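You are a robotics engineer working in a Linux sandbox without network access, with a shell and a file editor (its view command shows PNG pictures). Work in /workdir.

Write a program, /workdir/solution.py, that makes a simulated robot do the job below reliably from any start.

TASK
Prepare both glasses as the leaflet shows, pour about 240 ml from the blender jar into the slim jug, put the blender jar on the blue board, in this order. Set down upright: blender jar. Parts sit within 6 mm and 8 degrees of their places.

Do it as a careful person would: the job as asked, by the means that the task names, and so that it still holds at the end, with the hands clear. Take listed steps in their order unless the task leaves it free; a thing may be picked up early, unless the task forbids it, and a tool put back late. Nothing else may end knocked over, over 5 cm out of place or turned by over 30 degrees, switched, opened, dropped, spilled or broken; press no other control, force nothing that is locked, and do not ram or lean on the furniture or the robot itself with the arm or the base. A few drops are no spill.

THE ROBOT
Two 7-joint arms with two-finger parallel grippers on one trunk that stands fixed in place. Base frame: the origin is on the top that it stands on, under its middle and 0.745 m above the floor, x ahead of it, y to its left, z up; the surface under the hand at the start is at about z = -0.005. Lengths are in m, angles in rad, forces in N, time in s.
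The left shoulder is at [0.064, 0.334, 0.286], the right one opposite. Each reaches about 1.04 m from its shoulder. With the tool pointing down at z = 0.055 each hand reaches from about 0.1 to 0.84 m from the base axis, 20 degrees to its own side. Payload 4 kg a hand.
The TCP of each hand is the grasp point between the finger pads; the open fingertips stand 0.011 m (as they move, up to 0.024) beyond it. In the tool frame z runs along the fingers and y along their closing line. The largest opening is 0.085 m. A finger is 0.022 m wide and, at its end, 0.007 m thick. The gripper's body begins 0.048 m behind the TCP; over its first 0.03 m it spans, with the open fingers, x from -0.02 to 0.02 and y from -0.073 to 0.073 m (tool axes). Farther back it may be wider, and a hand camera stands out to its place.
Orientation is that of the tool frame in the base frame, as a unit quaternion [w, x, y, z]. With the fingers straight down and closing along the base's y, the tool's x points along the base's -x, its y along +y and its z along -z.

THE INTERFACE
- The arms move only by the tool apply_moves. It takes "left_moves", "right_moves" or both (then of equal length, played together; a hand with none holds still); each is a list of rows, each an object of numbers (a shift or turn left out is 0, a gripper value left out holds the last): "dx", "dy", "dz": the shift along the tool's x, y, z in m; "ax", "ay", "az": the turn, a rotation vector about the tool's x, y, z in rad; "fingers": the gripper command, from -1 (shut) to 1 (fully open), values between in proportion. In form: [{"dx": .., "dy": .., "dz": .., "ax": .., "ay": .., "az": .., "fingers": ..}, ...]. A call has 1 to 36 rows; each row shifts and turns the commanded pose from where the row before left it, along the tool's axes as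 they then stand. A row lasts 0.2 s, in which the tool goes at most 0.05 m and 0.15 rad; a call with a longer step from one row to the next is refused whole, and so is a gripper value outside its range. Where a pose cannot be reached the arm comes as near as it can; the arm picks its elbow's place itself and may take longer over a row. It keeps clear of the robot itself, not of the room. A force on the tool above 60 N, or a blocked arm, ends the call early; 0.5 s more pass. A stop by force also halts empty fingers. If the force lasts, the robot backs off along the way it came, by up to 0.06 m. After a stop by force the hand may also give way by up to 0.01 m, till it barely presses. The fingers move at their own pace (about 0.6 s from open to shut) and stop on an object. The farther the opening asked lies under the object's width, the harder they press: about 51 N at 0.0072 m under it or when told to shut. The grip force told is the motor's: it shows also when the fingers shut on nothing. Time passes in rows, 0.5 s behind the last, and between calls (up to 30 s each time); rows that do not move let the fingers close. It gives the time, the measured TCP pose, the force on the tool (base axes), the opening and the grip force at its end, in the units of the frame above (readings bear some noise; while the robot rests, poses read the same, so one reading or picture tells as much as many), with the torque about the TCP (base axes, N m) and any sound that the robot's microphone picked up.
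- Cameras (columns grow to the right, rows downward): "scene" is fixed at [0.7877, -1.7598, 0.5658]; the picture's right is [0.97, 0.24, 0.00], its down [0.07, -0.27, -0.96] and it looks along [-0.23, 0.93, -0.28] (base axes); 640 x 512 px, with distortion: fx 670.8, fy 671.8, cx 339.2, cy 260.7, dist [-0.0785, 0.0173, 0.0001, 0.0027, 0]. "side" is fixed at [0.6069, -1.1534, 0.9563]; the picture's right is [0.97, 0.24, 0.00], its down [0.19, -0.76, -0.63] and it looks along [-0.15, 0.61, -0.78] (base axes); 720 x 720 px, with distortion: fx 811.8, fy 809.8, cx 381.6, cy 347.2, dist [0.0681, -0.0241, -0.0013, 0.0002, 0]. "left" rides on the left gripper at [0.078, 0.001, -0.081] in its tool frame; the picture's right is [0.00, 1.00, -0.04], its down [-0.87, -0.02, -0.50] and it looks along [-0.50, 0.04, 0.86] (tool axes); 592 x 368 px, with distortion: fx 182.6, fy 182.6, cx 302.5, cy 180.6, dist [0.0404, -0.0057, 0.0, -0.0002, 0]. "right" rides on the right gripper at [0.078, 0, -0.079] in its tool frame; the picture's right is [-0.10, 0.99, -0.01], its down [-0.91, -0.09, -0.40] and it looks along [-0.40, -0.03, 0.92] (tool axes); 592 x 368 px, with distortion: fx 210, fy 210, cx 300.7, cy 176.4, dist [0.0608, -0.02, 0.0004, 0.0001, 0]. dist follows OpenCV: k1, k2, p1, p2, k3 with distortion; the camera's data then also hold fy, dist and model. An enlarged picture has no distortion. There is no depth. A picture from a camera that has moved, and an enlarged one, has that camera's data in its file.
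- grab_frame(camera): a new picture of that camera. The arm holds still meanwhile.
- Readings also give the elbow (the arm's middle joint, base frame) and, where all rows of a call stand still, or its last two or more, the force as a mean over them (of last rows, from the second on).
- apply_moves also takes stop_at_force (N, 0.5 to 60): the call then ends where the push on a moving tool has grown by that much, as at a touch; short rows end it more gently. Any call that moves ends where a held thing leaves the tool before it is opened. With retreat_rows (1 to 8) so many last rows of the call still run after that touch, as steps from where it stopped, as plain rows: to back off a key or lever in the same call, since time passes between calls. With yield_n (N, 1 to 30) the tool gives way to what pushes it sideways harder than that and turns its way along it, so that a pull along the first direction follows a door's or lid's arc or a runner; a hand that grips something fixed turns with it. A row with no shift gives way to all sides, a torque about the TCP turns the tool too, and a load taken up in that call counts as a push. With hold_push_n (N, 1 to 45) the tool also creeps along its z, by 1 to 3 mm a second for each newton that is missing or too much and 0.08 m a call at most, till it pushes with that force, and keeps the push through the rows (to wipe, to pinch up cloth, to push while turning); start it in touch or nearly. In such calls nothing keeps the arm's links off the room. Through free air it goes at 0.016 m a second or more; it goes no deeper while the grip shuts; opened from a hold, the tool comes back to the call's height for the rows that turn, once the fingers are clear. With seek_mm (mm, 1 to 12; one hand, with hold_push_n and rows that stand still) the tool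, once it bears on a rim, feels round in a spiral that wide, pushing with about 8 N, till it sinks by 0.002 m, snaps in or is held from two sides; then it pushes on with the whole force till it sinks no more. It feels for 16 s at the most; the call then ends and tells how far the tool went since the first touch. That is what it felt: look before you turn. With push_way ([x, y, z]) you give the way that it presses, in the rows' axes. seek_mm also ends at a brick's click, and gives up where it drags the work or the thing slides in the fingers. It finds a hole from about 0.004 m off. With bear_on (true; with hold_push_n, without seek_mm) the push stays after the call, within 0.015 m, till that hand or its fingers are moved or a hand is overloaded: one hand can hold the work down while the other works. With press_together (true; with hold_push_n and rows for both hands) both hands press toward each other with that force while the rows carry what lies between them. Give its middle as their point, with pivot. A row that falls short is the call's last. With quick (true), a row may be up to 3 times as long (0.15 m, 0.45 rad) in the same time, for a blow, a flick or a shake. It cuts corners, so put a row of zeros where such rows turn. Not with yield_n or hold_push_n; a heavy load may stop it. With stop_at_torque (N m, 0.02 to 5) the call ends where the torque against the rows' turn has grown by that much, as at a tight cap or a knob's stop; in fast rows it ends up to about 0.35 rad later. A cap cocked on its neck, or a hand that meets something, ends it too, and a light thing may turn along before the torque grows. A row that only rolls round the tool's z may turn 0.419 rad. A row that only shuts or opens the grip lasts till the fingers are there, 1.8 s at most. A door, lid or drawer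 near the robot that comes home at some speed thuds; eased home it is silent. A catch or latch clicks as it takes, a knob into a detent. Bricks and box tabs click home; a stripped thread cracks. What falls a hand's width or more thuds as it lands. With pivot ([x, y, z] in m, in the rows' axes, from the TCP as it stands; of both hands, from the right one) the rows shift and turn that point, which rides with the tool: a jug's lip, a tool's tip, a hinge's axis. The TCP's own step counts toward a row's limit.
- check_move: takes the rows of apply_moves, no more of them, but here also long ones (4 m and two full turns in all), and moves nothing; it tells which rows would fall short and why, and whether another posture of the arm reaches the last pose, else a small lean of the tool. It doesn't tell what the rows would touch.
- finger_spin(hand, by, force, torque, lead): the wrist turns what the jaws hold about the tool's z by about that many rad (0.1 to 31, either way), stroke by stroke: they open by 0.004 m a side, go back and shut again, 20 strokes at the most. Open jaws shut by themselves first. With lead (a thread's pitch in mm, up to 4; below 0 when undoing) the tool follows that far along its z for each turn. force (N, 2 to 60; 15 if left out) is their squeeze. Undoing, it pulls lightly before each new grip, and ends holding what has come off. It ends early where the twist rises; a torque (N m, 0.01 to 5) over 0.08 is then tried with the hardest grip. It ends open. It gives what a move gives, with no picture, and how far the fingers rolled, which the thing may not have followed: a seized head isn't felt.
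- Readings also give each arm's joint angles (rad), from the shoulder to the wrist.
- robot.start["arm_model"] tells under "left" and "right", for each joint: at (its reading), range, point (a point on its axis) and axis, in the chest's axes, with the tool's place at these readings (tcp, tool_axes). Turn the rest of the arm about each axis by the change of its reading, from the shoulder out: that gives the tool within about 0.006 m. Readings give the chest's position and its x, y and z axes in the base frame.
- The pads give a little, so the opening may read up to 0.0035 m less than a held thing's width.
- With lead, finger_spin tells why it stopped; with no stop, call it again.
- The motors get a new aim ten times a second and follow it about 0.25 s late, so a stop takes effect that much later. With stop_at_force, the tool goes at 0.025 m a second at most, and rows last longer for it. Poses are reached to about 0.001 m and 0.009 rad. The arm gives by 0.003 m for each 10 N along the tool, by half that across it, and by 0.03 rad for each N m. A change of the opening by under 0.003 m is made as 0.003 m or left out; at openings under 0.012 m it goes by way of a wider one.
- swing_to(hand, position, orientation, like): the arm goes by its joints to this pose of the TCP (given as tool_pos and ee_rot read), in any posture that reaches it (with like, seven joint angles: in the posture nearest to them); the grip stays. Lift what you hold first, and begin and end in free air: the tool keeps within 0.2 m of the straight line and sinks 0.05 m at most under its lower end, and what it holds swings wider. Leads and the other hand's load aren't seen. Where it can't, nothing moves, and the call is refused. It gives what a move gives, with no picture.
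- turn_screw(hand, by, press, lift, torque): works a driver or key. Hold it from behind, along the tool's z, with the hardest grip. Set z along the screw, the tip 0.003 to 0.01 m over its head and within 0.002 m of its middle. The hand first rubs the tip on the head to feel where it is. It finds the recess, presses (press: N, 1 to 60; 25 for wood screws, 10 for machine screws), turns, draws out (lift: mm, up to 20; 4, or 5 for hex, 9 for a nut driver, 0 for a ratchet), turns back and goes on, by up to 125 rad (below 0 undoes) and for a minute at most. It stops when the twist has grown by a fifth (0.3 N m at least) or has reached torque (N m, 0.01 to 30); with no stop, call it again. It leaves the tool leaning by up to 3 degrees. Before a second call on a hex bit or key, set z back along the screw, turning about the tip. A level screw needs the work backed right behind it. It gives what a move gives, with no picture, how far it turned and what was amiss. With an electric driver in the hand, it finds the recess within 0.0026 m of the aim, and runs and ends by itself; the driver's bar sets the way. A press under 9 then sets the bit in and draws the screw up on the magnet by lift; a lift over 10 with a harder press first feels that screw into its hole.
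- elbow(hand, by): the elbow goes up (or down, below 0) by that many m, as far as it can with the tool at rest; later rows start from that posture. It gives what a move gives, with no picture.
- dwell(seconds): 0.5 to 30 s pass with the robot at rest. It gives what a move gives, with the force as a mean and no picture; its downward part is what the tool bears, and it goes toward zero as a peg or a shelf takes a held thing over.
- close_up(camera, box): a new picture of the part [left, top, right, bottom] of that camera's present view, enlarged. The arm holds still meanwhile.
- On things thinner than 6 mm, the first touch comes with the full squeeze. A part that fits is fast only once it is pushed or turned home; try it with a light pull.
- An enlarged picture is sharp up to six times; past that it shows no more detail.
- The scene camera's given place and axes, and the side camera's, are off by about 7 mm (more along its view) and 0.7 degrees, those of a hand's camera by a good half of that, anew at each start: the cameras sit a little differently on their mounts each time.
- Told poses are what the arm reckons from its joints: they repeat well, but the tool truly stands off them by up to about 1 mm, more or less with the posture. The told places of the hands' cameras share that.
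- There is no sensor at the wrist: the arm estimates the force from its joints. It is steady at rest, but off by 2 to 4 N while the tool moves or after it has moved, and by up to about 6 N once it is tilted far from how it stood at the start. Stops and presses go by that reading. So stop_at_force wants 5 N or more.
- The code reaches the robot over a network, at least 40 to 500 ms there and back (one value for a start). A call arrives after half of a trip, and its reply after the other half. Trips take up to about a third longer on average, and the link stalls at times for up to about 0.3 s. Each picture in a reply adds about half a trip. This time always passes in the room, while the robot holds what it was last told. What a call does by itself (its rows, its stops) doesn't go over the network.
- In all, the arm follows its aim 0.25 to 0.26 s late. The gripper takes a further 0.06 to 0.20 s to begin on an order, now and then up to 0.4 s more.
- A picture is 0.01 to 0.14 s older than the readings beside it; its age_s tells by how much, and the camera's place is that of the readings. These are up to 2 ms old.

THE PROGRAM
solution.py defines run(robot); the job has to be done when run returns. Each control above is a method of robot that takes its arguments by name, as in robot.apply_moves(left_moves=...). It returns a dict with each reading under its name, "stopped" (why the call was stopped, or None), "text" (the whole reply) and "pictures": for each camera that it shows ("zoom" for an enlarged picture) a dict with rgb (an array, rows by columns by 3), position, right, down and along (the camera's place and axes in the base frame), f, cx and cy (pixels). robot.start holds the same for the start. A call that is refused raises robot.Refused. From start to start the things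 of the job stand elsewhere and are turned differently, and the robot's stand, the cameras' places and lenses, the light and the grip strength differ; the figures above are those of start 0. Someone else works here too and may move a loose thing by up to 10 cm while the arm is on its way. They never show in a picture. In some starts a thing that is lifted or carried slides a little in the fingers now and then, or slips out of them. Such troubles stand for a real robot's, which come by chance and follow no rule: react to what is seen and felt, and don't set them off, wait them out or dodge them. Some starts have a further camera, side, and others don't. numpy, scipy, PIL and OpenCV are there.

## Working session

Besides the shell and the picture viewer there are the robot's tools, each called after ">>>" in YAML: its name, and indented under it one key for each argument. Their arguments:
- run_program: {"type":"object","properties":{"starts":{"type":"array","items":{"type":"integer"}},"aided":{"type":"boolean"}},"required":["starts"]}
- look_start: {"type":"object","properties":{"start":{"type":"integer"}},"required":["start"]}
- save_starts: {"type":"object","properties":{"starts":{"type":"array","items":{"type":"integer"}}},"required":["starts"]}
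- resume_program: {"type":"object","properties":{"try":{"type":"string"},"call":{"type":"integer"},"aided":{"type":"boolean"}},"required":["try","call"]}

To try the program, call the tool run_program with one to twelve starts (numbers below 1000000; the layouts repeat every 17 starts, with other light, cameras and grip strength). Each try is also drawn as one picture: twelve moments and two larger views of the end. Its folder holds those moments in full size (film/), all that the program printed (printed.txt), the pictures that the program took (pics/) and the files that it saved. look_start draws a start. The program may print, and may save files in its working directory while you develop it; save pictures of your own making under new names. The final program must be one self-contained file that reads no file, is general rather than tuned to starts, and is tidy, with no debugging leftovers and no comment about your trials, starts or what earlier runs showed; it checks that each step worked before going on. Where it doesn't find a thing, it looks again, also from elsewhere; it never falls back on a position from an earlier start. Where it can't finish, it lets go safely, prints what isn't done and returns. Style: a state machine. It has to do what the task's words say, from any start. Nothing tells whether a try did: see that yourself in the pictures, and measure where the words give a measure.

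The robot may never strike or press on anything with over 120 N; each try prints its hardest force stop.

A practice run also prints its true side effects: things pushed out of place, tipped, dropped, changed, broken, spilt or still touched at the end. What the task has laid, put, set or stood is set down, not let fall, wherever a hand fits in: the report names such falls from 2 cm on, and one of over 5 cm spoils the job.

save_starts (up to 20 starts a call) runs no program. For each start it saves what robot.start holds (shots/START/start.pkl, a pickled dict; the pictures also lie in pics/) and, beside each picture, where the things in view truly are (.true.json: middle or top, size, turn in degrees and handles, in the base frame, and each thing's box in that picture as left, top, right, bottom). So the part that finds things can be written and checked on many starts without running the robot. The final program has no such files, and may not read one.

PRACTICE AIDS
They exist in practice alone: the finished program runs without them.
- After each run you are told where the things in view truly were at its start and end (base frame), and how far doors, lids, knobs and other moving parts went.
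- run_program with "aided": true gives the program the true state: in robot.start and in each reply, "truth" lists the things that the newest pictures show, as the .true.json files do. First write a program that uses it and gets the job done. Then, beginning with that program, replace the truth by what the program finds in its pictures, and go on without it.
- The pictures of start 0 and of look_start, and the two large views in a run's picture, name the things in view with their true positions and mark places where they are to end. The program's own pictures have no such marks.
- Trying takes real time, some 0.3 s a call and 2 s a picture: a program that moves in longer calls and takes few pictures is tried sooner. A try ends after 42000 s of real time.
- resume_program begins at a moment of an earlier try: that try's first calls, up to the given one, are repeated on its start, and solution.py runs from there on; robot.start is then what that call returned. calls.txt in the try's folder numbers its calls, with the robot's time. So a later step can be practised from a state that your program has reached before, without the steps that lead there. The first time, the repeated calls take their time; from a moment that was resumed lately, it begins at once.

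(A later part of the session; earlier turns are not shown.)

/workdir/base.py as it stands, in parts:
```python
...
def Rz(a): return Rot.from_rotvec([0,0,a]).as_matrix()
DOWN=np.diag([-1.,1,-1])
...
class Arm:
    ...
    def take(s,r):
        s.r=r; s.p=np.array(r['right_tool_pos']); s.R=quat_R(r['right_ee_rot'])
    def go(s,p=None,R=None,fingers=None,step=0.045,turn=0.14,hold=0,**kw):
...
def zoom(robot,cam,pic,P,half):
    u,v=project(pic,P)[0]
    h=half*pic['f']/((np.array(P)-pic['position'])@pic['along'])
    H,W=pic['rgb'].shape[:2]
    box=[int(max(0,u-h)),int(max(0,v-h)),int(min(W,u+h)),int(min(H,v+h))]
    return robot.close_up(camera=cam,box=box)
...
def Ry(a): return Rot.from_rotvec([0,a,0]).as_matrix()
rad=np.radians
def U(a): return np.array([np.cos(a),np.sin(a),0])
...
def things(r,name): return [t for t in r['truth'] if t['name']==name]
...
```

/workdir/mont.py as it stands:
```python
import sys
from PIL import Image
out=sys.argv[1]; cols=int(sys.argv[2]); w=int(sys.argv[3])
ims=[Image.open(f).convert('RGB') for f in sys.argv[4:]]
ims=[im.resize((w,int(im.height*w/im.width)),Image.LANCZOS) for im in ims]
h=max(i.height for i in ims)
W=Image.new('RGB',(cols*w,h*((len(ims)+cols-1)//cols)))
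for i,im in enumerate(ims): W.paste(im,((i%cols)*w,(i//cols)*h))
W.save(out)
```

View /workdir/tmp/m.png

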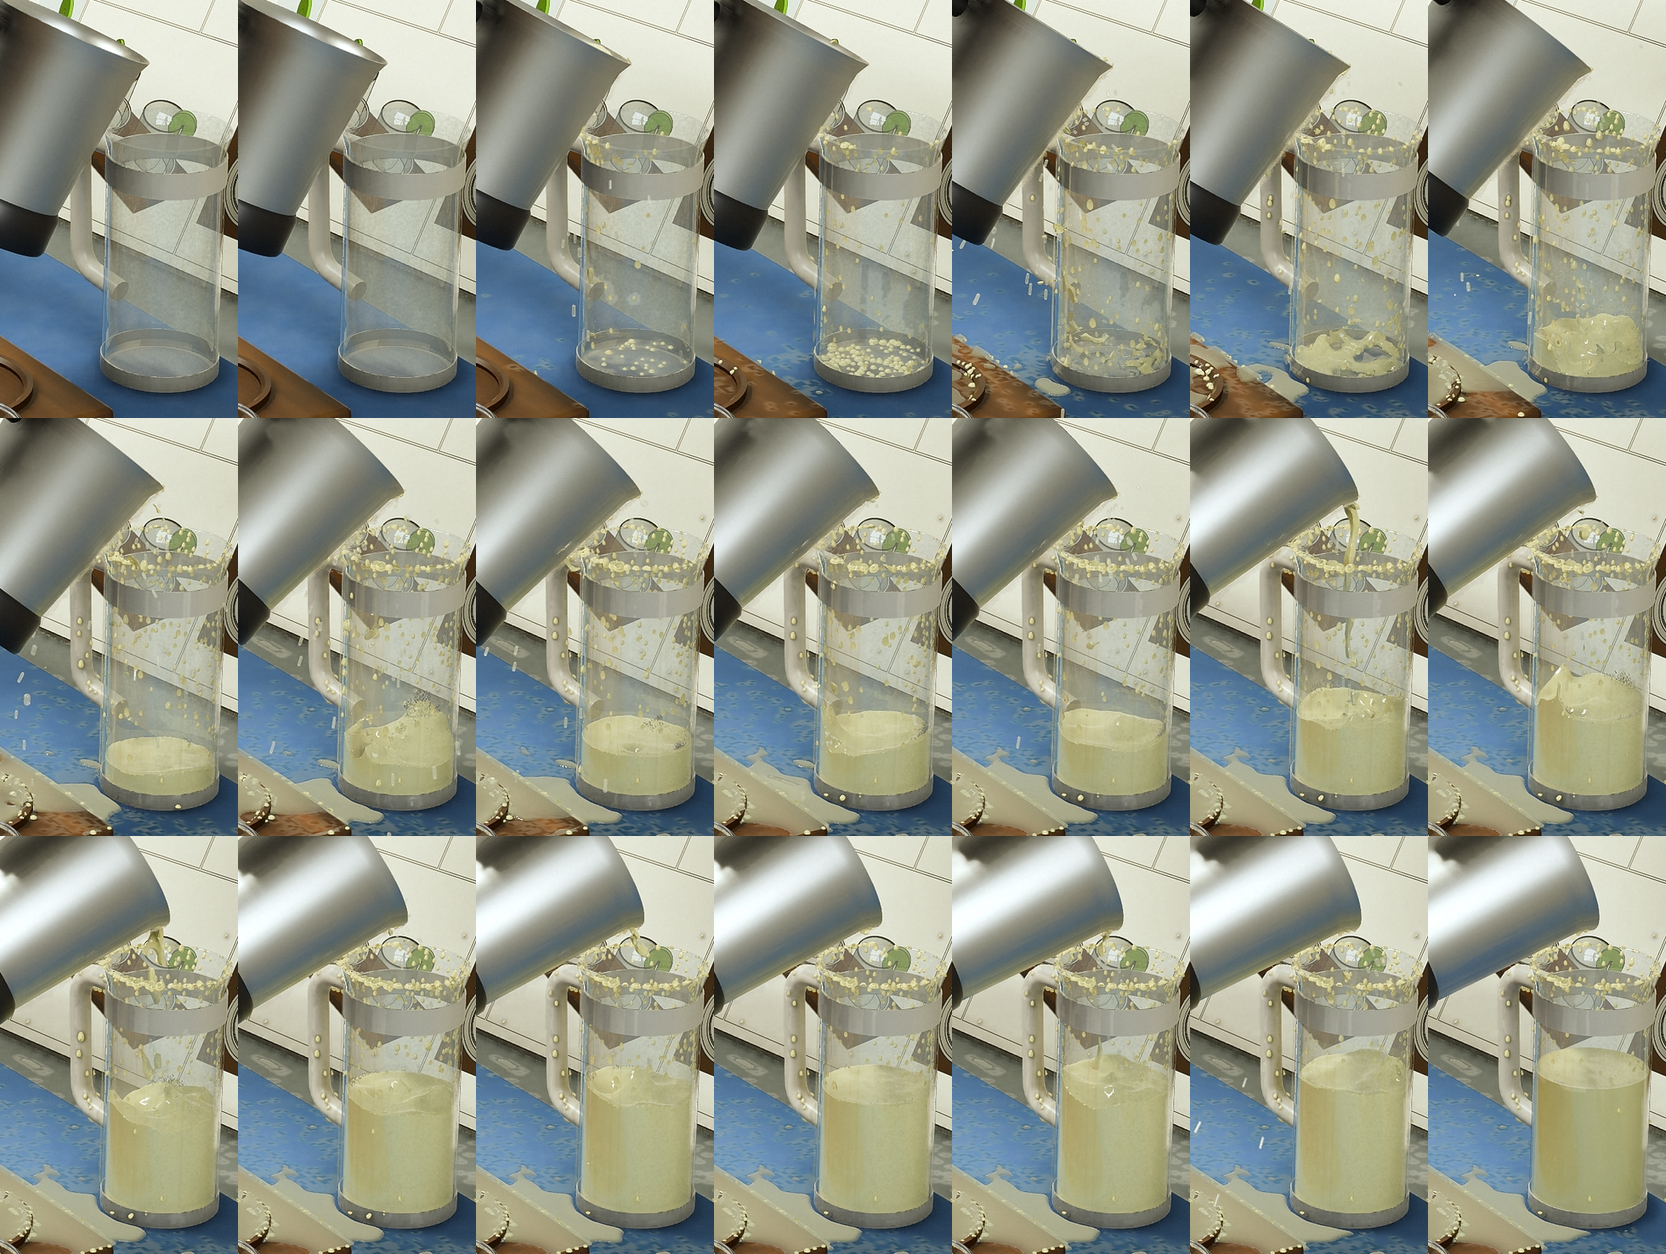

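```bash
cd /workdir; head -12 runs/007_start0/calls.txt | tr '\n' ';'; cat >> base.py <<'E'
def follow(a,poses,**kw):
    rows=[]; p,R=a.cp,a.cR
    for q,S in poses:
        rows.append(dict(zip(['dx','dy','dz','ax','ay','az'],map(float,[*(R.T@(q-p)),*Rot.from_matrix(R.T@S).as_rotvec()])))); p,R=q,S
    for i in range(0,len(rows),36):
        r=a.robot.apply_moves(right_moves=rows[i:i+36],**kw); a.take(r)
        if r['stopped']: print('STOP',r['stopped']); a.cp=a.p.copy(); a.cR=a.R.copy(); return
    a.cp,a.cR=p,R
E
cat > e_pour.py <<'E'
def run(robot):
    st=robot.start; a=Arm(robot); sc=robot.grab_frame(camera='scene')['pictures']['scene']
    z0=0.007; G=np.array([0.622,-0.522,z0])-0.0195*U(rad(143))
    g0=np.array([0.074,0,0.075]); B=Ry(rad(30))@DOWN; hh=rad(215); lip=np.array([-0.045,0,0.113])
    def pose(th):
        back=np.interp(th,*BACK); s=rad(th+5)
        up=max(0.012,(0.034+0.007/np.cos(s)-back-0.003)/np.tan(s))
        RJ=Rz(hh)@Ry(-rad(th)); L=G+Z*(0.136+up)+U(hh)*back
        return L+RJ@(g0-lip),RJ@B
    a.go(*pose(20),step=0.004,turn=0.02); a.take(robot.dwell(seconds=2))
    ths=list(np.arange(20+RATE,END,RATE))+[END]*HOLD+[END-7,END-14,END-20]
    t0=a.r['time']; follow(a,[pose(t) for t in ths]); print(len(ths),a.r['time']-t0,things(a.r,'blender jar')[0]['tilt'])
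    zoom(robot,'scene',sc,G+Z*0.10,0.115)
    a.take(robot.dwell(seconds=6)); zoom(robot,'scene',sc,G+Z*0.10,0.115)
E
(cat base.py; echo "RATE=2.0;END=63;HOLD=2;BACK=([20,30,45,70],[0.018,0.012,0.012,0.012])"; cat e_pour.py) > solution.py
```

```text
1 8.3 s swing_to;2 10.4 s apply_moves;3 11.4 s apply_moves;4 14.8 s apply_moves;5 16.0 s apply_moves;6 18.9 s apply_moves;7 19.0 s grab_frame;8 21.8 s apply_moves;9 24.4 s apply_moves;10 27.2 s apply_moves;11 27.3 s close_up;12 29.5 s dwell;
```

>>> resume_program:
  try: "007_start0"
  call: 9
  aided: true

```text
start 0: the program ran to its end; ended at 43 s after 7 calls; force stops 0; side effects: blender jar is still touched; picture: runs/008_start0/film.png
truly, at the start (base frame, m): teak glass stand middle [0.495, -0.567, 0.015], turned -46.0 degrees; steel glass saucer middle [0.329, -0.613, 0.016], turned 149.0 degrees; juice glass middle [0.403, -0.371, 0.046], turned -48.0 degrees; big ice cube middle [0.431, -0.733, 0.026], turned 97.0 degrees; lime wheel middle [0.266, -0.385, 0.043], turned -136.0 degrees; steel glass saucer middle [0.242, -0.499, 0.016], turned 26.0 degrees; juice glass middle [0.576, -0.788, 0.046], turned -6.0 degrees; big ice cube middle [0.502, -0.741, 0.026], turned 24.0 degrees; lime wheel middle [0.312, -0.34, 0.043], turned -136.0 degrees; blender jar middle [0.702, -0.66, 0.064], turned 172.0 degrees; slim jug middle [0.622, -0.522, 0.075], turned 143.0 degrees; blue board middle [0.481, -0.581, 0.001], turned -46.0 degrees; basket middle [0.441, 0.072, 0.01], turned 134.0 degrees; napkin middle [0.29, -0.076, 0.01], its own corners [[0.307, -0.128, -0.004], [0.215, -0.087, 0.018], [0.233, -0.087, 0.009], [0.383, -0.077, -0.004]], 29% lying open; juice leaflet middle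 [0.642, -0.266, 0.128], turned -38.0 degrees
truly, at the end (base frame, m): teak glass stand middle [0.495, -0.567, 0.015], turned -46.0 degrees; steel glass saucer middle [0.329, -0.613, 0.016], turned 149.0 degrees; juice glass middle [0.403, -0.371, 0.046], turned -48.0 degrees; big ice cube middle [0.431, -0.733, 0.026], turned 97.0 degrees; lime wheel middle [0.266, -0.385, 0.043], turned -136.0 degrees; steel glass saucer middle [0.242, -0.499, 0.016], turned 26.0 degrees; juice glass middle [0.576, -0.788, 0.046], turned -6.0 degrees; big ice cube middle [0.502, -0.741, 0.026], turned 24.0 degrees; lime wheel middle [0.312, -0.34, 0.043], turned -136.0 degrees; blender jar middle [0.556, -0.59, 0.173], turned -144.0 degrees; slim jug middle [0.622, -0.522, 0.075], turned 143.0 degrees; blue board middle [0.481, -0.581, 0.001], turned -46.0 degrees; oval ice dish middle [0.467, -0.735, 0.013], turned -5.0 degrees; mango sweet middle [0.837, -0.571, 0.041], turned 136.0 degrees; juice leaflet middle [0.642, -0.266, 0.128], turned -38.0 degrees; mango sweet middle [0.878, -0.62, 0.046], turned 93.0 degrees
truly, parts that move: yellow sweet box right front ear turns from 90 (shut) to 0 (open) degrees: -0 at the start, -0 to -0 on the way, -0 at the end
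26 6.0 43
```

```bash
cd /workdir; p=runs/008_start0/pics; python3 mont.py tmp/m.png 3 560 $p/*zoom.png $(ls runs/007_start0/pics/*zoom.png | tail -2 | head -1)  $(ls runs/007_start0/pics/*right.png | sed -n '2p;3p;5p')
```

```text
(no output)
```

View /workdir/tmp/m.png

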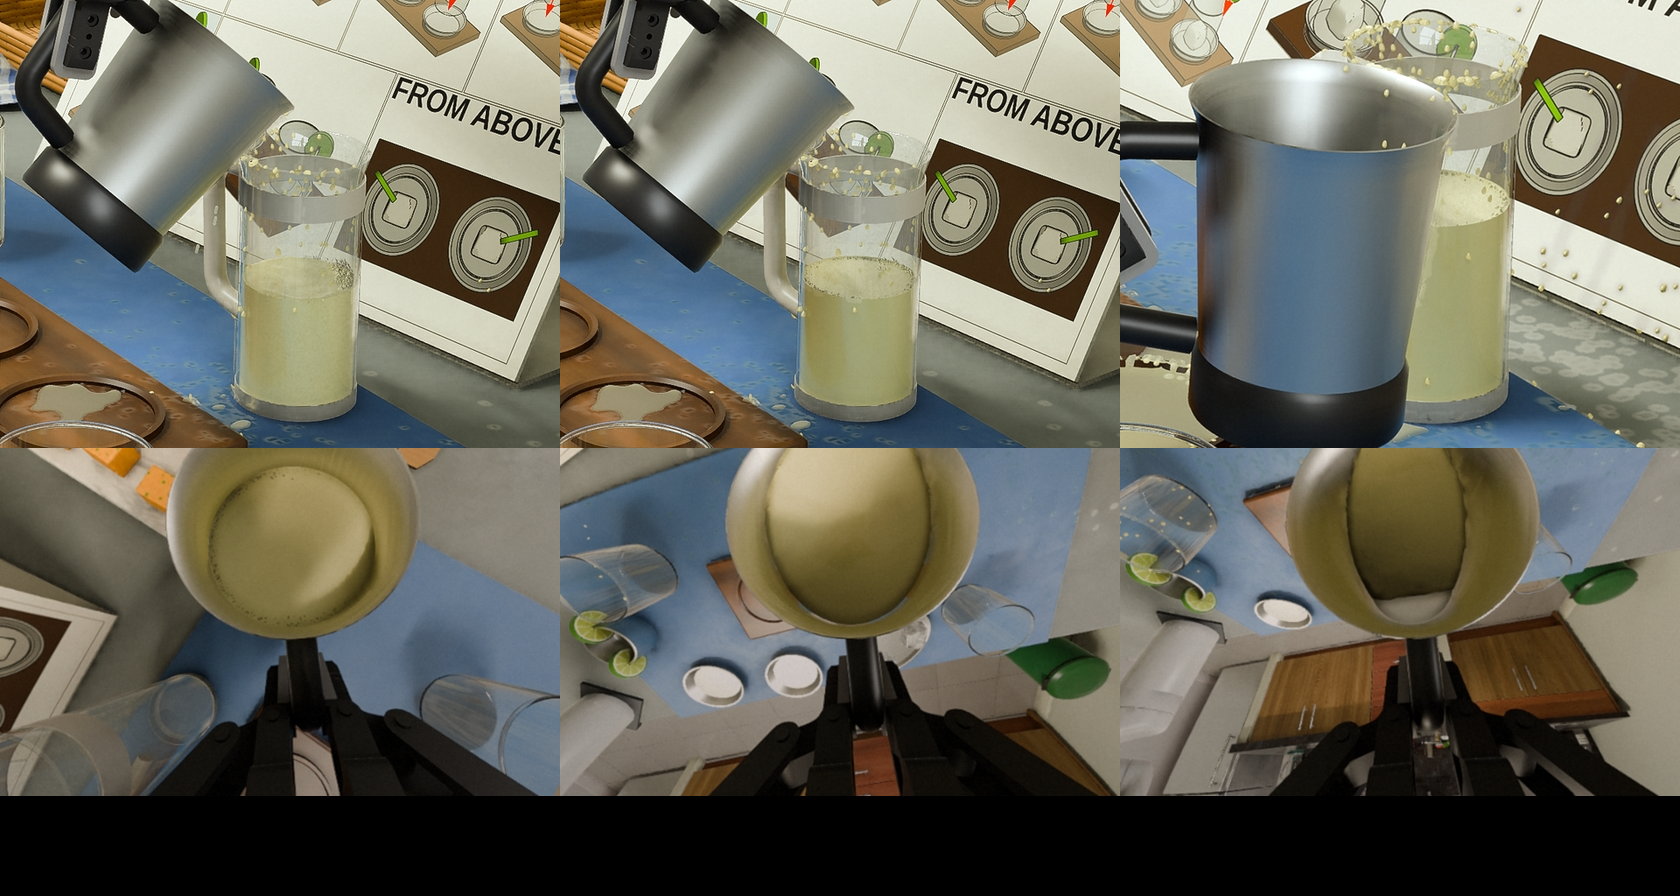

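```bash
cd /workdir; python3 - <<'E'
s=open('e_pour.py').read()
s=s.replace("ths=list(np.arange(20+RATE,END,RATE))+[END]*HOLD+[END-7,END-14,END-20]","ths=THS")
s=s.replace("""    zoom(robot,'scene',sc,G+Z*0.10,0.115)
    a.take(robot.dwell(seconds=6)); zoom(robot,'scene',sc,G+Z*0.10,0.115)""","""    a.take(robot.dwell(seconds=2)); zoom(robot,'scene',sc,G+Z*0.08-U(0)*0.04,0.13)""")
s=s.replace("a.go(*pose(20),step=0.004,turn=0.02); a.take(robot.dwell(seconds=2))","a.go(*pose(20),step=0.006,turn=0.02,hold=2)")
open('e_pour.py','w').write(s)
E
(cat base.py; echo "THS=[22,25,29,33,36.5,39.5,42.5,45,47.5,50,52.5,55,57.5,60,62.5,65,66,66,58,50,48];BACK=([20,28,45,70],[0.010,0.0,0.003,0.006])"; cat e_pour.py) > solution.py
```

```text
(no output)
```

>>> resume_program:
  try: "007_start0"
  call: 9
  aided: true

```text
start 0: the program ran to its end; ended at 35 s after 5 calls; force stops 0; side effects: blender jar is still touched; picture: runs/009_start0/film.png
truly, at the start (base frame, m): teak glass stand middle [0.495, -0.567, 0.015], turned -46.0 degrees; steel glass saucer middle [0.329, -0.613, 0.016], turned 149.0 degrees; juice glass middle [0.403, -0.371, 0.046], turned -48.0 degrees; big ice cube middle [0.431, -0.733, 0.026], turned 97.0 degrees; lime wheel middle [0.266, -0.385, 0.043], turned -136.0 degrees; steel glass saucer middle [0.242, -0.499, 0.016], turned 26.0 degrees; juice glass middle [0.576, -0.788, 0.046], turned -6.0 degrees; big ice cube middle [0.502, -0.741, 0.026], turned 24.0 degrees; lime wheel middle [0.312, -0.34, 0.043], turned -136.0 degrees; blender jar middle [0.702, -0.66, 0.064], turned 172.0 degrees; slim jug middle [0.622, -0.522, 0.075], turned 143.0 degrees; blue board middle [0.481, -0.581, 0.001], turned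 -46.0 degrees; basket middle [0.441, 0.072, 0.01], turned 134.0 degrees; napkin middle [0.29, -0.076, 0.01], its own corners [[0.307, -0.128, -0.004], [0.215, -0.087, 0.018], [0.233, -0.087, 0.009], [0.383, -0.077, -0.004]], 29% lying open; juice leaflet middle [0.642, -0.266, 0.128], turned -38.0 degrees
truly, at the end (base frame, m): teak glass stand middle [0.495, -0.567, 0.015], turned -46.0 degrees; steel glass saucer middle [0.329, -0.613, 0.016], turned 149.0 degrees; juice glass middle [0.403, -0.371, 0.046], turned -48.0 degrees; big ice cube middle [0.431, -0.733, 0.026], turned 97.0 degrees; lime wheel middle [0.266, -0.385, 0.043], turned -136.0 degrees; steel glass saucer middle [0.242, -0.499, 0.016], turned 26.0 degrees; juice glass middle [0.576, -0.788, 0.046], turned -6.0 degrees; big ice cube middle [0.502, -0.741, 0.026], turned 24.0 degrees; lime wheel middle [0.312, -0.34, 0.043], turned -136.0 degrees; blender jar middle [0.564, -0.584, 0.185], turned -145.0 degrees; slim jug middle [0.622, -0.522, 0.075], turned 143.0 degrees; blue board middle [0.481, -0.581, 0.001], turned -46.0 degrees; oval ice dish middle [0.467, -0.735, 0.013], turned -5.0 degrees; mango sweet middle [0.837, -0.571, 0.041], turned 136.0 degrees; juice leaflet middle [0.642, -0.266, 0.128], turned -38.0 degrees; mango sweet middle [0.878, -0.62, 0.046], turned 93.0 degrees
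21 4.899999999999999 48
```

```bash
cd /workdir; ls runs; ls runs/009*/film; python3 mont.py tmp/m.png 2 720 runs/009*/pics/*zoom.png $(ls runs/009*/film/* | tail -1)
```

```text
002_start0
004_start0
005_start0
006_start0
007_start0
008_start0
009_start0
00_22s.png
01_22s.png
02_25s.png
03_25s.png
04_25s.png
05_25s.png
06_32s.png
07_32s.png
08_32s.png
09_32s.png
10_35s.png
11_35s.png
```

View /workdir/tmp/m.png

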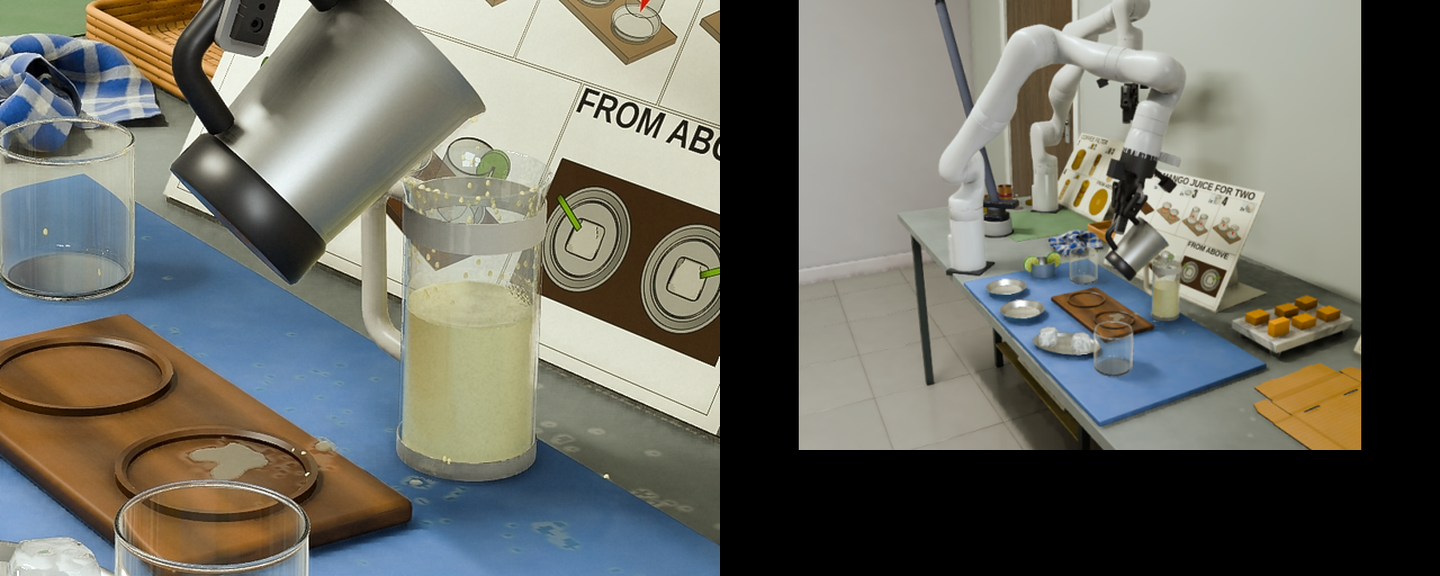

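```bash
cd /workdir; df -h . | tail -1; mkdir -p src
cat > src/a_geom.py <<'E'
"""Prepare two glasses as the leaflet shows, pour 240 ml into the slim jug, park the blender jar.

The right arm does the job and finds everything with its own camera. The work is a state
machine (class Job): each state does one step, checks it and names the state that follows.
Lengths are in m and angles in rad; heights of things are taken from the board's top.
"""
from collections import namedtuple

import cv2
import numpy as np
from scipy.optimize import brentq, least_squares
from scipy.spatial.transform import Rotation

rad = np.radians
UP = np.array([0.0, 0.0, 1.0])
FINGERS_DOWN = np.diag([-1.0, 1.0, -1.0])
Pose = namedtuple("Pose", "p R")


class Trouble(Exception):
    """A step did not go as it should."""


# ---------------------------------------------------------------- geometry

def wrap(angle, period=2 * np.pi):
    return (angle + period / 2) % period - period / 2


def unit(v):
    return v / np.linalg.norm(v, axis=-1, keepdims=True)


def toward(angle):
    """The level unit vector(s) with this bearing."""
    return np.stack([np.cos(angle), np.sin(angle), np.zeros_like(angle, float)], axis=-1)


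def bearing(v):
    return np.arctan2(v[..., 1], v[..., 0])


def apart(a, b):
    """The distance seen from above."""
    return np.linalg.norm((a - b)[..., :2], axis=-1)


def at_height(p, z):
    return np.array([p[0], p[1], z])


def turn(vector):
    return Rotation.from_rotvec(vector).as_matrix()


def turn_vector(R):
    return Rotation.from_matrix(R).as_rotvec()


def yawed(angle):
    return turn([0, 0, angle])


def pitched(angle):
    return turn([0, angle, 0])


def shifted(pose, by):
    return Pose(pose.p + by, pose.R)


def backed(pose, by):
    """The pose drawn back along the fingers."""
    return shifted(pose, -by * pose.R[:, 2])


def chain(a, b):
    return Pose(a.p + a.R @ b.p, a.R @ b.R)


def inverse(a):
    return Pose(-a.R.T @ a.p, a.R.T)


def lean_and_heading(R):
    """Split a tool orientation into a lean (a level rotation vector) and a turn about the vertical."""
    axis = np.cross(-UP, R[:, 2])
    lean = axis * np.arctan2(np.linalg.norm(axis), -R[2, 2]) / max(np.linalg.norm(axis), 1e-9)
    return lean, bearing(-(turn(-lean) @ R)[:, 0])


E
cat > src/b_arm.py <<'E'
# ---------------------------------------------------------------- the arm

WIDEST = 0.085


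def fingertip(width):
    """How far the fingertips stand beyond the TCP at this opening."""
    return np.sqrt(0.0575 ** 2 - (width / 2 - 0.0057) ** 2) - 0.033


def hand_balls(width):
    """Balls (x, y, z, radius) in the tool frame that cover the fingers, gripper, camera and wrist."""
    end, half = fingertip(width), width / 2
    balls = [(0, 0, -0.1, 0.04), (0, 0, -0.13, 0.042), (0.085, 0, -0.092, 0.022), (0.055, 0, -0.11, 0.015),
             (-0.045, 0, -0.105, 0.025), (0.055, 0.025, -0.155, 0.028), (0.055, -0.025, -0.155, 0.028)]
    balls += [(0, 0, -z, 0.05) for z in (0.17, 0.22, 0.27, 0.31)]
    for side in (-1, 1):
        balls += [(x, side * (half + 0.0065), end - z, 0.0065) for x in (-0.005, 0.005) for z in (0.005, 0.017, 0.03)]
        balls += [(0, side * (half + 0.016), end - 0.052, 0.018), (0, side * (half / 2 + 0.038), -0.052, 0.018),
                  (0, side * 0.056, -0.078, 0.019)]
    return np.array(balls)


class Arm:
    """The right arm: absolute poses on top of the robot's relative rows."""

    def __init__(self, robot):
        self.robot = robot
        model = robot.start["arm_model"]["right"]
        joints = np.array(model["point"])
        self.shoulder = np.array([*joints[0, :2], joints[1, 2]]) + robot.start["chest position"]
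        self.upper = np.linalg.norm(joints[3] - joints[1])
        self.fore = np.linalg.norm(joints[5] - joints[3])
        self.hand = np.linalg.norm(model["tcp"] - joints[5])
        self.read(robot.start)
        self.aim = self.pose

    def read(self, reply):
        w, x, y, z = reply["right_ee_rot"]
        self.pose = Pose(np.array(reply["right_tool_pos"]), Rotation.from_quat([x, y, z, w]).as_matrix())
        self.width = reply["right_gripper_width"]
        self.squeeze = reply["right_grip_force"]
        self.force = np.array(reply["right_ft_force"])

    def wrist(self, pose):
        return pose.p - self.hand * pose.R[:, 2] - self.shoulder

    def ease(self, pose):
        """How far (in rad, roughly) the joints stay from their ends with the elbow up; below 0: out of reach."""
        wrist = self.wrist(pose)
        span = np.linalg.norm(wrist)
        bend = (span ** 2 - self.upper ** 2 - self.fore ** 2) / (2 * self.upper * self.fore)
        if abs(bend) >= 1:
            return -1.0
        elbow = np.arccos(bend)
        hinge = unit(np.cross(UP, wrist))
        dip = np.arctan2(self.upper * np.sin(elbow), self.fore + self.upper * bend)
        forearm = (np.cos(dip) * wrist + np.sin(dip) * np.cross(hinge, wrist)) / span
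        along, across = pose.R[:, 2], -pose.R[:, 1]
        knuckle = unit(np.cross(forearm, along))
        nod = np.arccos(np.clip(forearm @ along, -1, 1))
        twist = np.arccos(np.clip(hinge @ knuckle, -1, 1))
        roll = np.arccos(np.clip(knuckle @ across, -1, 1))
        return min(elbow - 0.3, 2.42 - elbow, nod - 0.35, 1.96 - nod, 1.6 - twist, 2.85 - roll,
                   5 * (np.hypot(*wrist[:2]) - 0.17))

    def home_heading(self, p):
        """The heading at this place that has the last joint in the middle of its range."""
        return bearing(p - self.shoulder) + np.pi

    def way(self, start, goal, step=0.04, swing=0.14):
        """Poses from start to goal, turning the way round that the last joint allows."""
        ends = []
        for pose in (start, goal):
            lean, heading = lean_and_heading(pose.R)
            home = bearing(self.wrist(pose)) + np.pi
            ends.append((lean, home + wrap(heading - home)))
        (lean0, heading0), (lean1, heading1) = ends
        if abs(wrap(heading1 - heading0)) < 0.3 and apart(start.p, goal.p) < 0.08:
            heading1 = heading0 + wrap(heading1 - heading0)
        angle = abs(heading1 - heading0) + np.linalg.norm(lean1 - lean0)
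        count = int(np.ceil(max(np.linalg.norm(goal.p - start.p) / step, angle / swing, 1)))
        return [Pose(start.p + t * (goal.p - start.p),
                     turn(lean0 + t * (lean1 - lean0)) @ yawed(heading0 + t * (heading1 - heading0)) @ FINGERS_DOWN)
                for t in np.arange(1, count + 1) / count]

    def follow(self, poses, width=None, rest=0, **options):
        """One row for each pose. Returns why the robot stopped early, or None."""
        poses = list(poses) + [poses[-1]] * rest
        for first in range(0, len(poses), 36):
            part = [self.aim] + poses[first:first + 36]
            rows = []
            for before, after in zip(part, part[1:]):
                step = chain(inverse(before), after)
                rows.append(dict(zip(("dx", "dy", "dz", "ax", "ay", "az"), map(float, [*step.p, *turn_vector(step.R)]))))
            if width is not None:
                rows[0]["fingers"] = float(np.clip(2 * width / WIDEST - 1, -1, 1))
            reply = self.robot.apply_moves(right_moves=rows, **options)
            self.read(reply)
            self.aim = part[-1]
            if reply["stopped"]:
                on_line = "row's line" in reply["stopped"]
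                self.aim = self.nearest_on(part) if on_line else self.pose
                return reply["stopped"]
            miss = chain(inverse(self.aim), self.pose)
            if np.linalg.norm(miss.p) > 0.012 or np.linalg.norm(turn_vector(miss.R)) > 0.08:
                self.swing(self.pose)
                return "the arm fell short"
        return None

    def nearest_on(self, poses):
        """The pose on this path that is nearest to the measured one."""
        found = []
        for a, b in zip(poses, poses[1:]):
            line = b.p - a.p
            t = np.clip((self.pose.p - a.p) @ line / max(line @ line, 1e-12), 0, 1)
            found.append(Pose(a.p + t * line, a.R @ turn(t * turn_vector(a.R.T @ b.R))))
        return min(found, key=lambda pose: np.linalg.norm(pose.p - self.pose.p))

    def move(self, *goals, width=None, rest=0, step=0.04, swing=0.14):
        """Go through free air by way of these poses."""
        poses = [self.aim]
        for goal in goals:
            poses += self.way(poses[-1], goal, step, swing)
        stopped = self.follow(poses[1:], width, rest)
        if stopped:
            raise Trouble(stopped)

    def travel(self, goal, height, **options):
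        """Rise to this height, cross over and come down on the goal."""
        ends = [shifted(pose, UP * (height - pose.p[2])) for pose in (self.aim, goal) if pose.p[2] < height - 0.002]
        self.move(*ends, goal, **options)

    def feel(self, goal, force, step=0.005):
        """Creep toward the goal till something pushes back. Returns how far short of it that was."""
        stopped = self.follow(self.way(self.aim, goal, step), stop_at_force=force)
        if stopped and "as much as was asked" not in stopped:
            raise Trouble(stopped)
        return np.linalg.norm(goal.p - self.aim.p)

    def jaws(self, width):
        self.follow([self.aim], width)
        return self.width

    def wait(self, seconds):
        self.read(self.robot.dwell(seconds=seconds))

    def swing(self, pose):
        """Go by the joints to this pose, with the elbow up."""
        x, y, z, w = map(float, Rotation.from_matrix(pose.R).as_quat())
        reach = float(bearing(self.wrist(pose)))
        roll = float(wrap(lean_and_heading(pose.R)[1] - reach - np.pi))
        reply = self.robot.swing_to(hand="right", position=[float(v) for v in pose.p], orientation=[w, x, y, z],
                                    like=[reach, 0.3, 0.0, 1.5, 0.0, 1.3, roll])
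        self.read(reply)
        self.aim = self.pose if reply["stopped"] else pose


E
cat > src/x_spy.py <<'E'

import pickle as _pickle, time as _time
class Spy:
    """dev wrapper: logs truth with each picture and reports unexplained moves"""
    def __init__(s,robot):
        s.r=robot; s.start=robot.start; s.Refused=robot.Refused; s.log=[]; s.tag=''; s.T=[]; s.t=0; s.p=np.zeros(3); s.n=0; s.last=robot.start; s.note(robot.start)
    def note(s,r):
        if 'time' in r: s.t=r['time']; s.p=np.array(r.get('right_tool_pos',s.p)); s.last=r
        new=[t for t in r.get('truth',[]) if 'size' in t]
        for name in set(t['name'] for t in new):
            A=[t for t in s.T if t['name']==name]; B=[t for t in new if t['name']==name]
            pairs=sorted((np.linalg.norm(np.subtract(a['centre'],b['centre'])),i,j) for i,a in enumerate(A) for j,b in enumerate(B))
            ua=set();ub=set()
            for d,i,j in pairs:
                if i in ua or j in ub or (d>0.01 and ('sweet' in name or len(A)<len(B))): continue
                ua.add(i);ub.add(j)
                if d>0.008 and np.linalg.norm(s.p-B[j]['centre'])>0.11: print('!!MOVED',s.n,s.t,name,A[i]['centre'],A[i]['yaw'],'->',B[j]['centre'],B[j]['yaw'],B[j]['tilt'],'hand',s.p)
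                A[i].update(B[j])
            s.T+=[dict(b) for j,b in enumerate(B) if j not in ub]
    def __getattr__(s,name):
        def call(**kw):
            r=getattr(s.r,name)(**kw); s.n+=1; s.note(r)
            if r['stopped'] and 'as much as was asked' not in r['stopped']: print('!!STOP',s.n,s.t,r['stopped'][:110])
            for l in r['text'].split('\n'):
                if 'sound' in l or 'heard' in l or 'thud' in l: print('!!SOUND',s.n,s.t,l)
            if r['pictures']: s.log.append(dict(tag=s.tag,n=s.n,kw=kw,truth=[dict(t) for t in s.T],pos=s.last['right_tool_pos'],rot=s.last['right_ee_rot'],width=s.last['right_gripper_width'],joints=s.last['right_joint angles']))
            return r
        return call
    def all(s,name): return sorted([t for t in s.T if name in t['name']],key=lambda t:t['centre'][0])
    def near(s,name,p): return min(s.all(name),key=lambda t:np.linalg.norm(t['centre']-p),default=None)
    def dump(s): _pickle.dump(s.log,open('log.pkl','wb'))
E
cat > src/x_collect.py <<'E'

def run(robot):
    spy=Spy(robot)
    try: work(spy)
    except Trouble as e: print('TROUBLE',spy.tag,e)
    finally: spy.dump()
def work(robot):
    np.set_printoptions(suppress=True,precision=4)
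    arm=Arm(robot); pic=robot.start['pictures']['right']
    cam=chain(inverse(arm.pose),Pose(pic['position'],np.c_[pic['right'],pic['down'],pic['along']]))
    b=robot.all('blue board')[0]; z0=b['foot_top_z'][1]; by=rad(b['yaw']); B=at_height(b['centre'],z0); H=z0+0.2
    def look_pose(c,heading,h,tilt=17,roll=0):
        R=yawed(heading)@FINGERS_DOWN@turn([rad(roll),rad(tilt),0]); return Pose(at_height(c,z0+h)-R@cam.p,R)
    def shot(tag,c=None,half=None):
        robot.tag=tag
        if c is None: return robot.grab_frame(camera='right')
        C=chain(arm.pose,cam); q=C.R.T@(c-C.p); u=pic['cx']+pic['f']*q[0]/q[2]; v=pic['cy']+pic['f']*q[1]/q[2]; h=half*pic['f']/q[2]
        return robot.close_up(camera='right',box=[int(max(0,u-h)),int(max(0,v-h)),int(min(592,u+h)),int(min(368,v+h))])
    def rel(tag,name,ref,yaw=0):
        t=robot.near(name,ref); print(tag,robot.n,robot.t,name,((np.array(t['centre'])-ref)@yawed(yaw)*1000).round(1),'yaw',round(wrap(t['yaw']-np.degrees(yaw),180)),'tilt',t['tilt'],'w',arm.width,arm.squeeze,'F',arm.force,'err',((arm.pose.p-arm.aim.p)*1000).round(1))
    for k,(x,y,h,hd,tilt,roll) in enumerate([(0,0,0.40,0,17,0),(-0.17,0.0,0.34,-90,25,0),(0.12,-0.10,0.32,-100,0,0),(0.2,0.02,0.33,-20,40,0),(0.12,0.06,0.34,85,15,0),(-0.10,-0.08,0.31,100,45,0)]):
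        pose=look_pose(B+yawed(by)@[x,y,0],by+np.pi+rad(hd),h,tilt,roll)
        if k==0: arm.swing(pose)
        arm.move(pose,rest=3); shot('survey'); print('ease %.2f'%arm.ease(pose),robot.last['right_joint angles'])
    for name,half in (('teak',0.14),('saucer',0.065),('juice glass',0.055),('ice cube',0.05),('lime',0.06),('blender',0.09),('slim',0.08)):
        for t in robot.all(name)[:1 if name=='lime' else 2]:
            c=np.array(t['centre']) if name!='lime' else np.mean([t['centre'] for t in robot.all(name)],0)
            arm.move(look_pose(c,arm.home_heading(c),0.30,22),rest=3); shot('over '+name,at_height(c,t['foot_top_z'][1]),half)
    def best(cands): return max(cands,key=lambda c:min(map(arm.ease,c)))
    def seats():
        s=robot.all('teak')[0]; return [at_height(s['centre'],z0+0.012)+k*0.062*toward(rad(s['yaw'])) for k in (-1,1)],rad(s['yaw'])
    for i,t in enumerate(robot.all('saucer')):
        c=at_height(t['centre'],z0); seat=seats()[0][i]; out=by-rad(75)
        def G(c,s):
            R=yawed(out)@pitched(rad(37))@yawed(s*np.pi/2)@FINGERS_DOWN; return Pose(c+toward(out)*0.0405+UP*0.006-R[:,2]*fingertip(0.004),R)
        g,q=best([(G(c,s),G(seat,s)) for s in (-1,1)])
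        arm.travel(backed(g,0.035),H,width=0.018,rest=2); shot('pre saucer'); print('short',arm.feel(g,10)); arm.jaws(0); rel('grip','saucer',c,out)
        arm.move(shifted(g,UP*0.04),rest=2); shot('held saucer'); rel('lift','saucer',c+UP*0.04,out)
        arm.travel(shifted(q,UP*0.015),q.p[2]+0.03,rest=2); shot('above saucer'); print('short',arm.feel(shifted(q,-UP*0.003),6,0.002)); rel('down','saucer',seat,out)
        arm.jaws(0.015); arm.move(backed(arm.aim,0.035)); rel('left','saucer',seat,out)
    arm.travel(look_pose(seats()[0][0],arm.home_heading(B),0.30,22),H,width=WIDEST,rest=3); shot('stand saucers',np.mean(seats()[0],0),0.14)
    for i,t in enumerate(robot.all('juice glass')):
        c=at_height(t['centre'],z0); seat=at_height(robot.near('saucer',seats()[0][i])['centre'],z0+0.016)
        R=yawed(seats()[1]+np.pi)@FINGERS_DOWN@pitched(rad(12*i)); g=Pose(c+UP*0.06,R); q=Pose(seat+UP*0.06,R)
        arm.travel(shifted(g,UP*0.045),H,width=WIDEST,rest=2); shot('pre glass'); print('short',arm.feel(g,10)); arm.jaws(0.064); rel('grip','juice glass',c)
        arm.move(shifted(g,UP*0.06),rest=2); shot('held glass'); rel('lift','juice glass',c+UP*0.06)
        arm.travel(shifted(q,UP*0.025),q.p[2]+0.045,rest=2); print('short',arm.feel(shifted(q,-UP*0.004),6,0.002)); rel('down','juice glass',seat)
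        arm.jaws(WIDEST); arm.move(shifted(arm.aim,UP*0.05)); rel('left','juice glass',seat)
    arm.travel(look_pose(seats()[0][0],arm.home_heading(B),0.30,22),H,width=WIDEST,rest=3); shot('stand glasses',np.mean(seats()[0],0),0.14)
    for i,t in enumerate(robot.all('ice cube')):
        c=np.array(t['centre']); rim=at_height(robot.near('juice glass',seats()[0][i])['centre'],z0+0.095); sy=seats()[1]
        off=UP*(0.0005+fingertip(0.033))
        g,=best([(Pose(c+off,yawed(rad(t['yaw'])+k*np.pi)@FINGERS_DOWN),) for k in (0,1)])
        q=Pose(rim+UP*(fingertip(0.033)-0.035),yawed(sy+np.pi)@FINGERS_DOWN)
        arm.travel(shifted(g,UP*0.03),H,width=0.046,rest=2); shot('pre ice'); print('short',arm.feel(g,10)); arm.jaws(0.026); rel('grip','ice cube',c)
        arm.move(shifted(g,UP*0.03),rest=2); shot('held ice'); rel('lift','ice cube',c+UP*0.03)
        arm.travel(shifted(q,UP*0.065),q.p[2]+0.075,rest=2); shot('above ice'); print('short',arm.feel(q,6)); rel('down','ice cube',rim,sy)
        arm.jaws(0.0365); rel('open','ice cube',rim,sy); arm.move(shifted(arm.aim,UP*0.06),step=0.015)
        arm.travel(look_pose(rim,arm.home_heading(B),0.28,22),H-0.05,width=WIDEST,rest=3); shot('ice in',rim,0.045); rel('left','ice cube',rim,sy); rel('left','juice glass',rim,sy)
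    for i,t in enumerate(robot.all('lime')):
        c=np.array(t['centre']); sy=seats()[1]+rad((150,30)[i]); goal=at_height(robot.near('juice glass',seats()[0][i])['centre'],z0+0.091)+0.035*toward(sy)
        off=UP*(0.007+fingertip(0.006))
        g,=best([(Pose(c+off,yawed(rad(t['yaw'])+k*np.pi)@FINGERS_DOWN),) for k in (0,1)])
        q,=best([(Pose(goal+off,yawed(sy+k*np.pi)@FINGERS_DOWN),) for k in (0,1)])
        arm.travel(shifted(g,UP*0.03),H,width=0.025,rest=2); shot('pre lime'); print('short',arm.feel(g,10)); arm.jaws(0.003); rel('grip','lime',c)
        arm.move(shifted(g,UP*0.03),step=0.006,rest=2); shot('held lime'); rel('lift','lime',c+UP*0.03)
        arm.travel(shifted(q,UP*0.035),H,rest=2); shot('above lime'); print('short',arm.feel(shifted(q,-UP*0.001),6,0.002)); rel('down','lime',goal,sy)
        arm.jaws(0.02); arm.move(shifted(arm.aim,UP*0.04)); rel('left','lime',goal,sy)
        arm.travel(look_pose(seats()[0][i],arm.home_heading(B),0.28,22),H-0.05,width=WIDEST,rest=3); shot('lime on',seats()[0][i]+UP*0.08,0.065)
    print('DONE')
E
cat src/a_geom.py src/b_arm.py src/x_spy.py src/x_collect.py > solution.py
```

```text
/dev/vda        252G  1.7G   80G   3% /
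```

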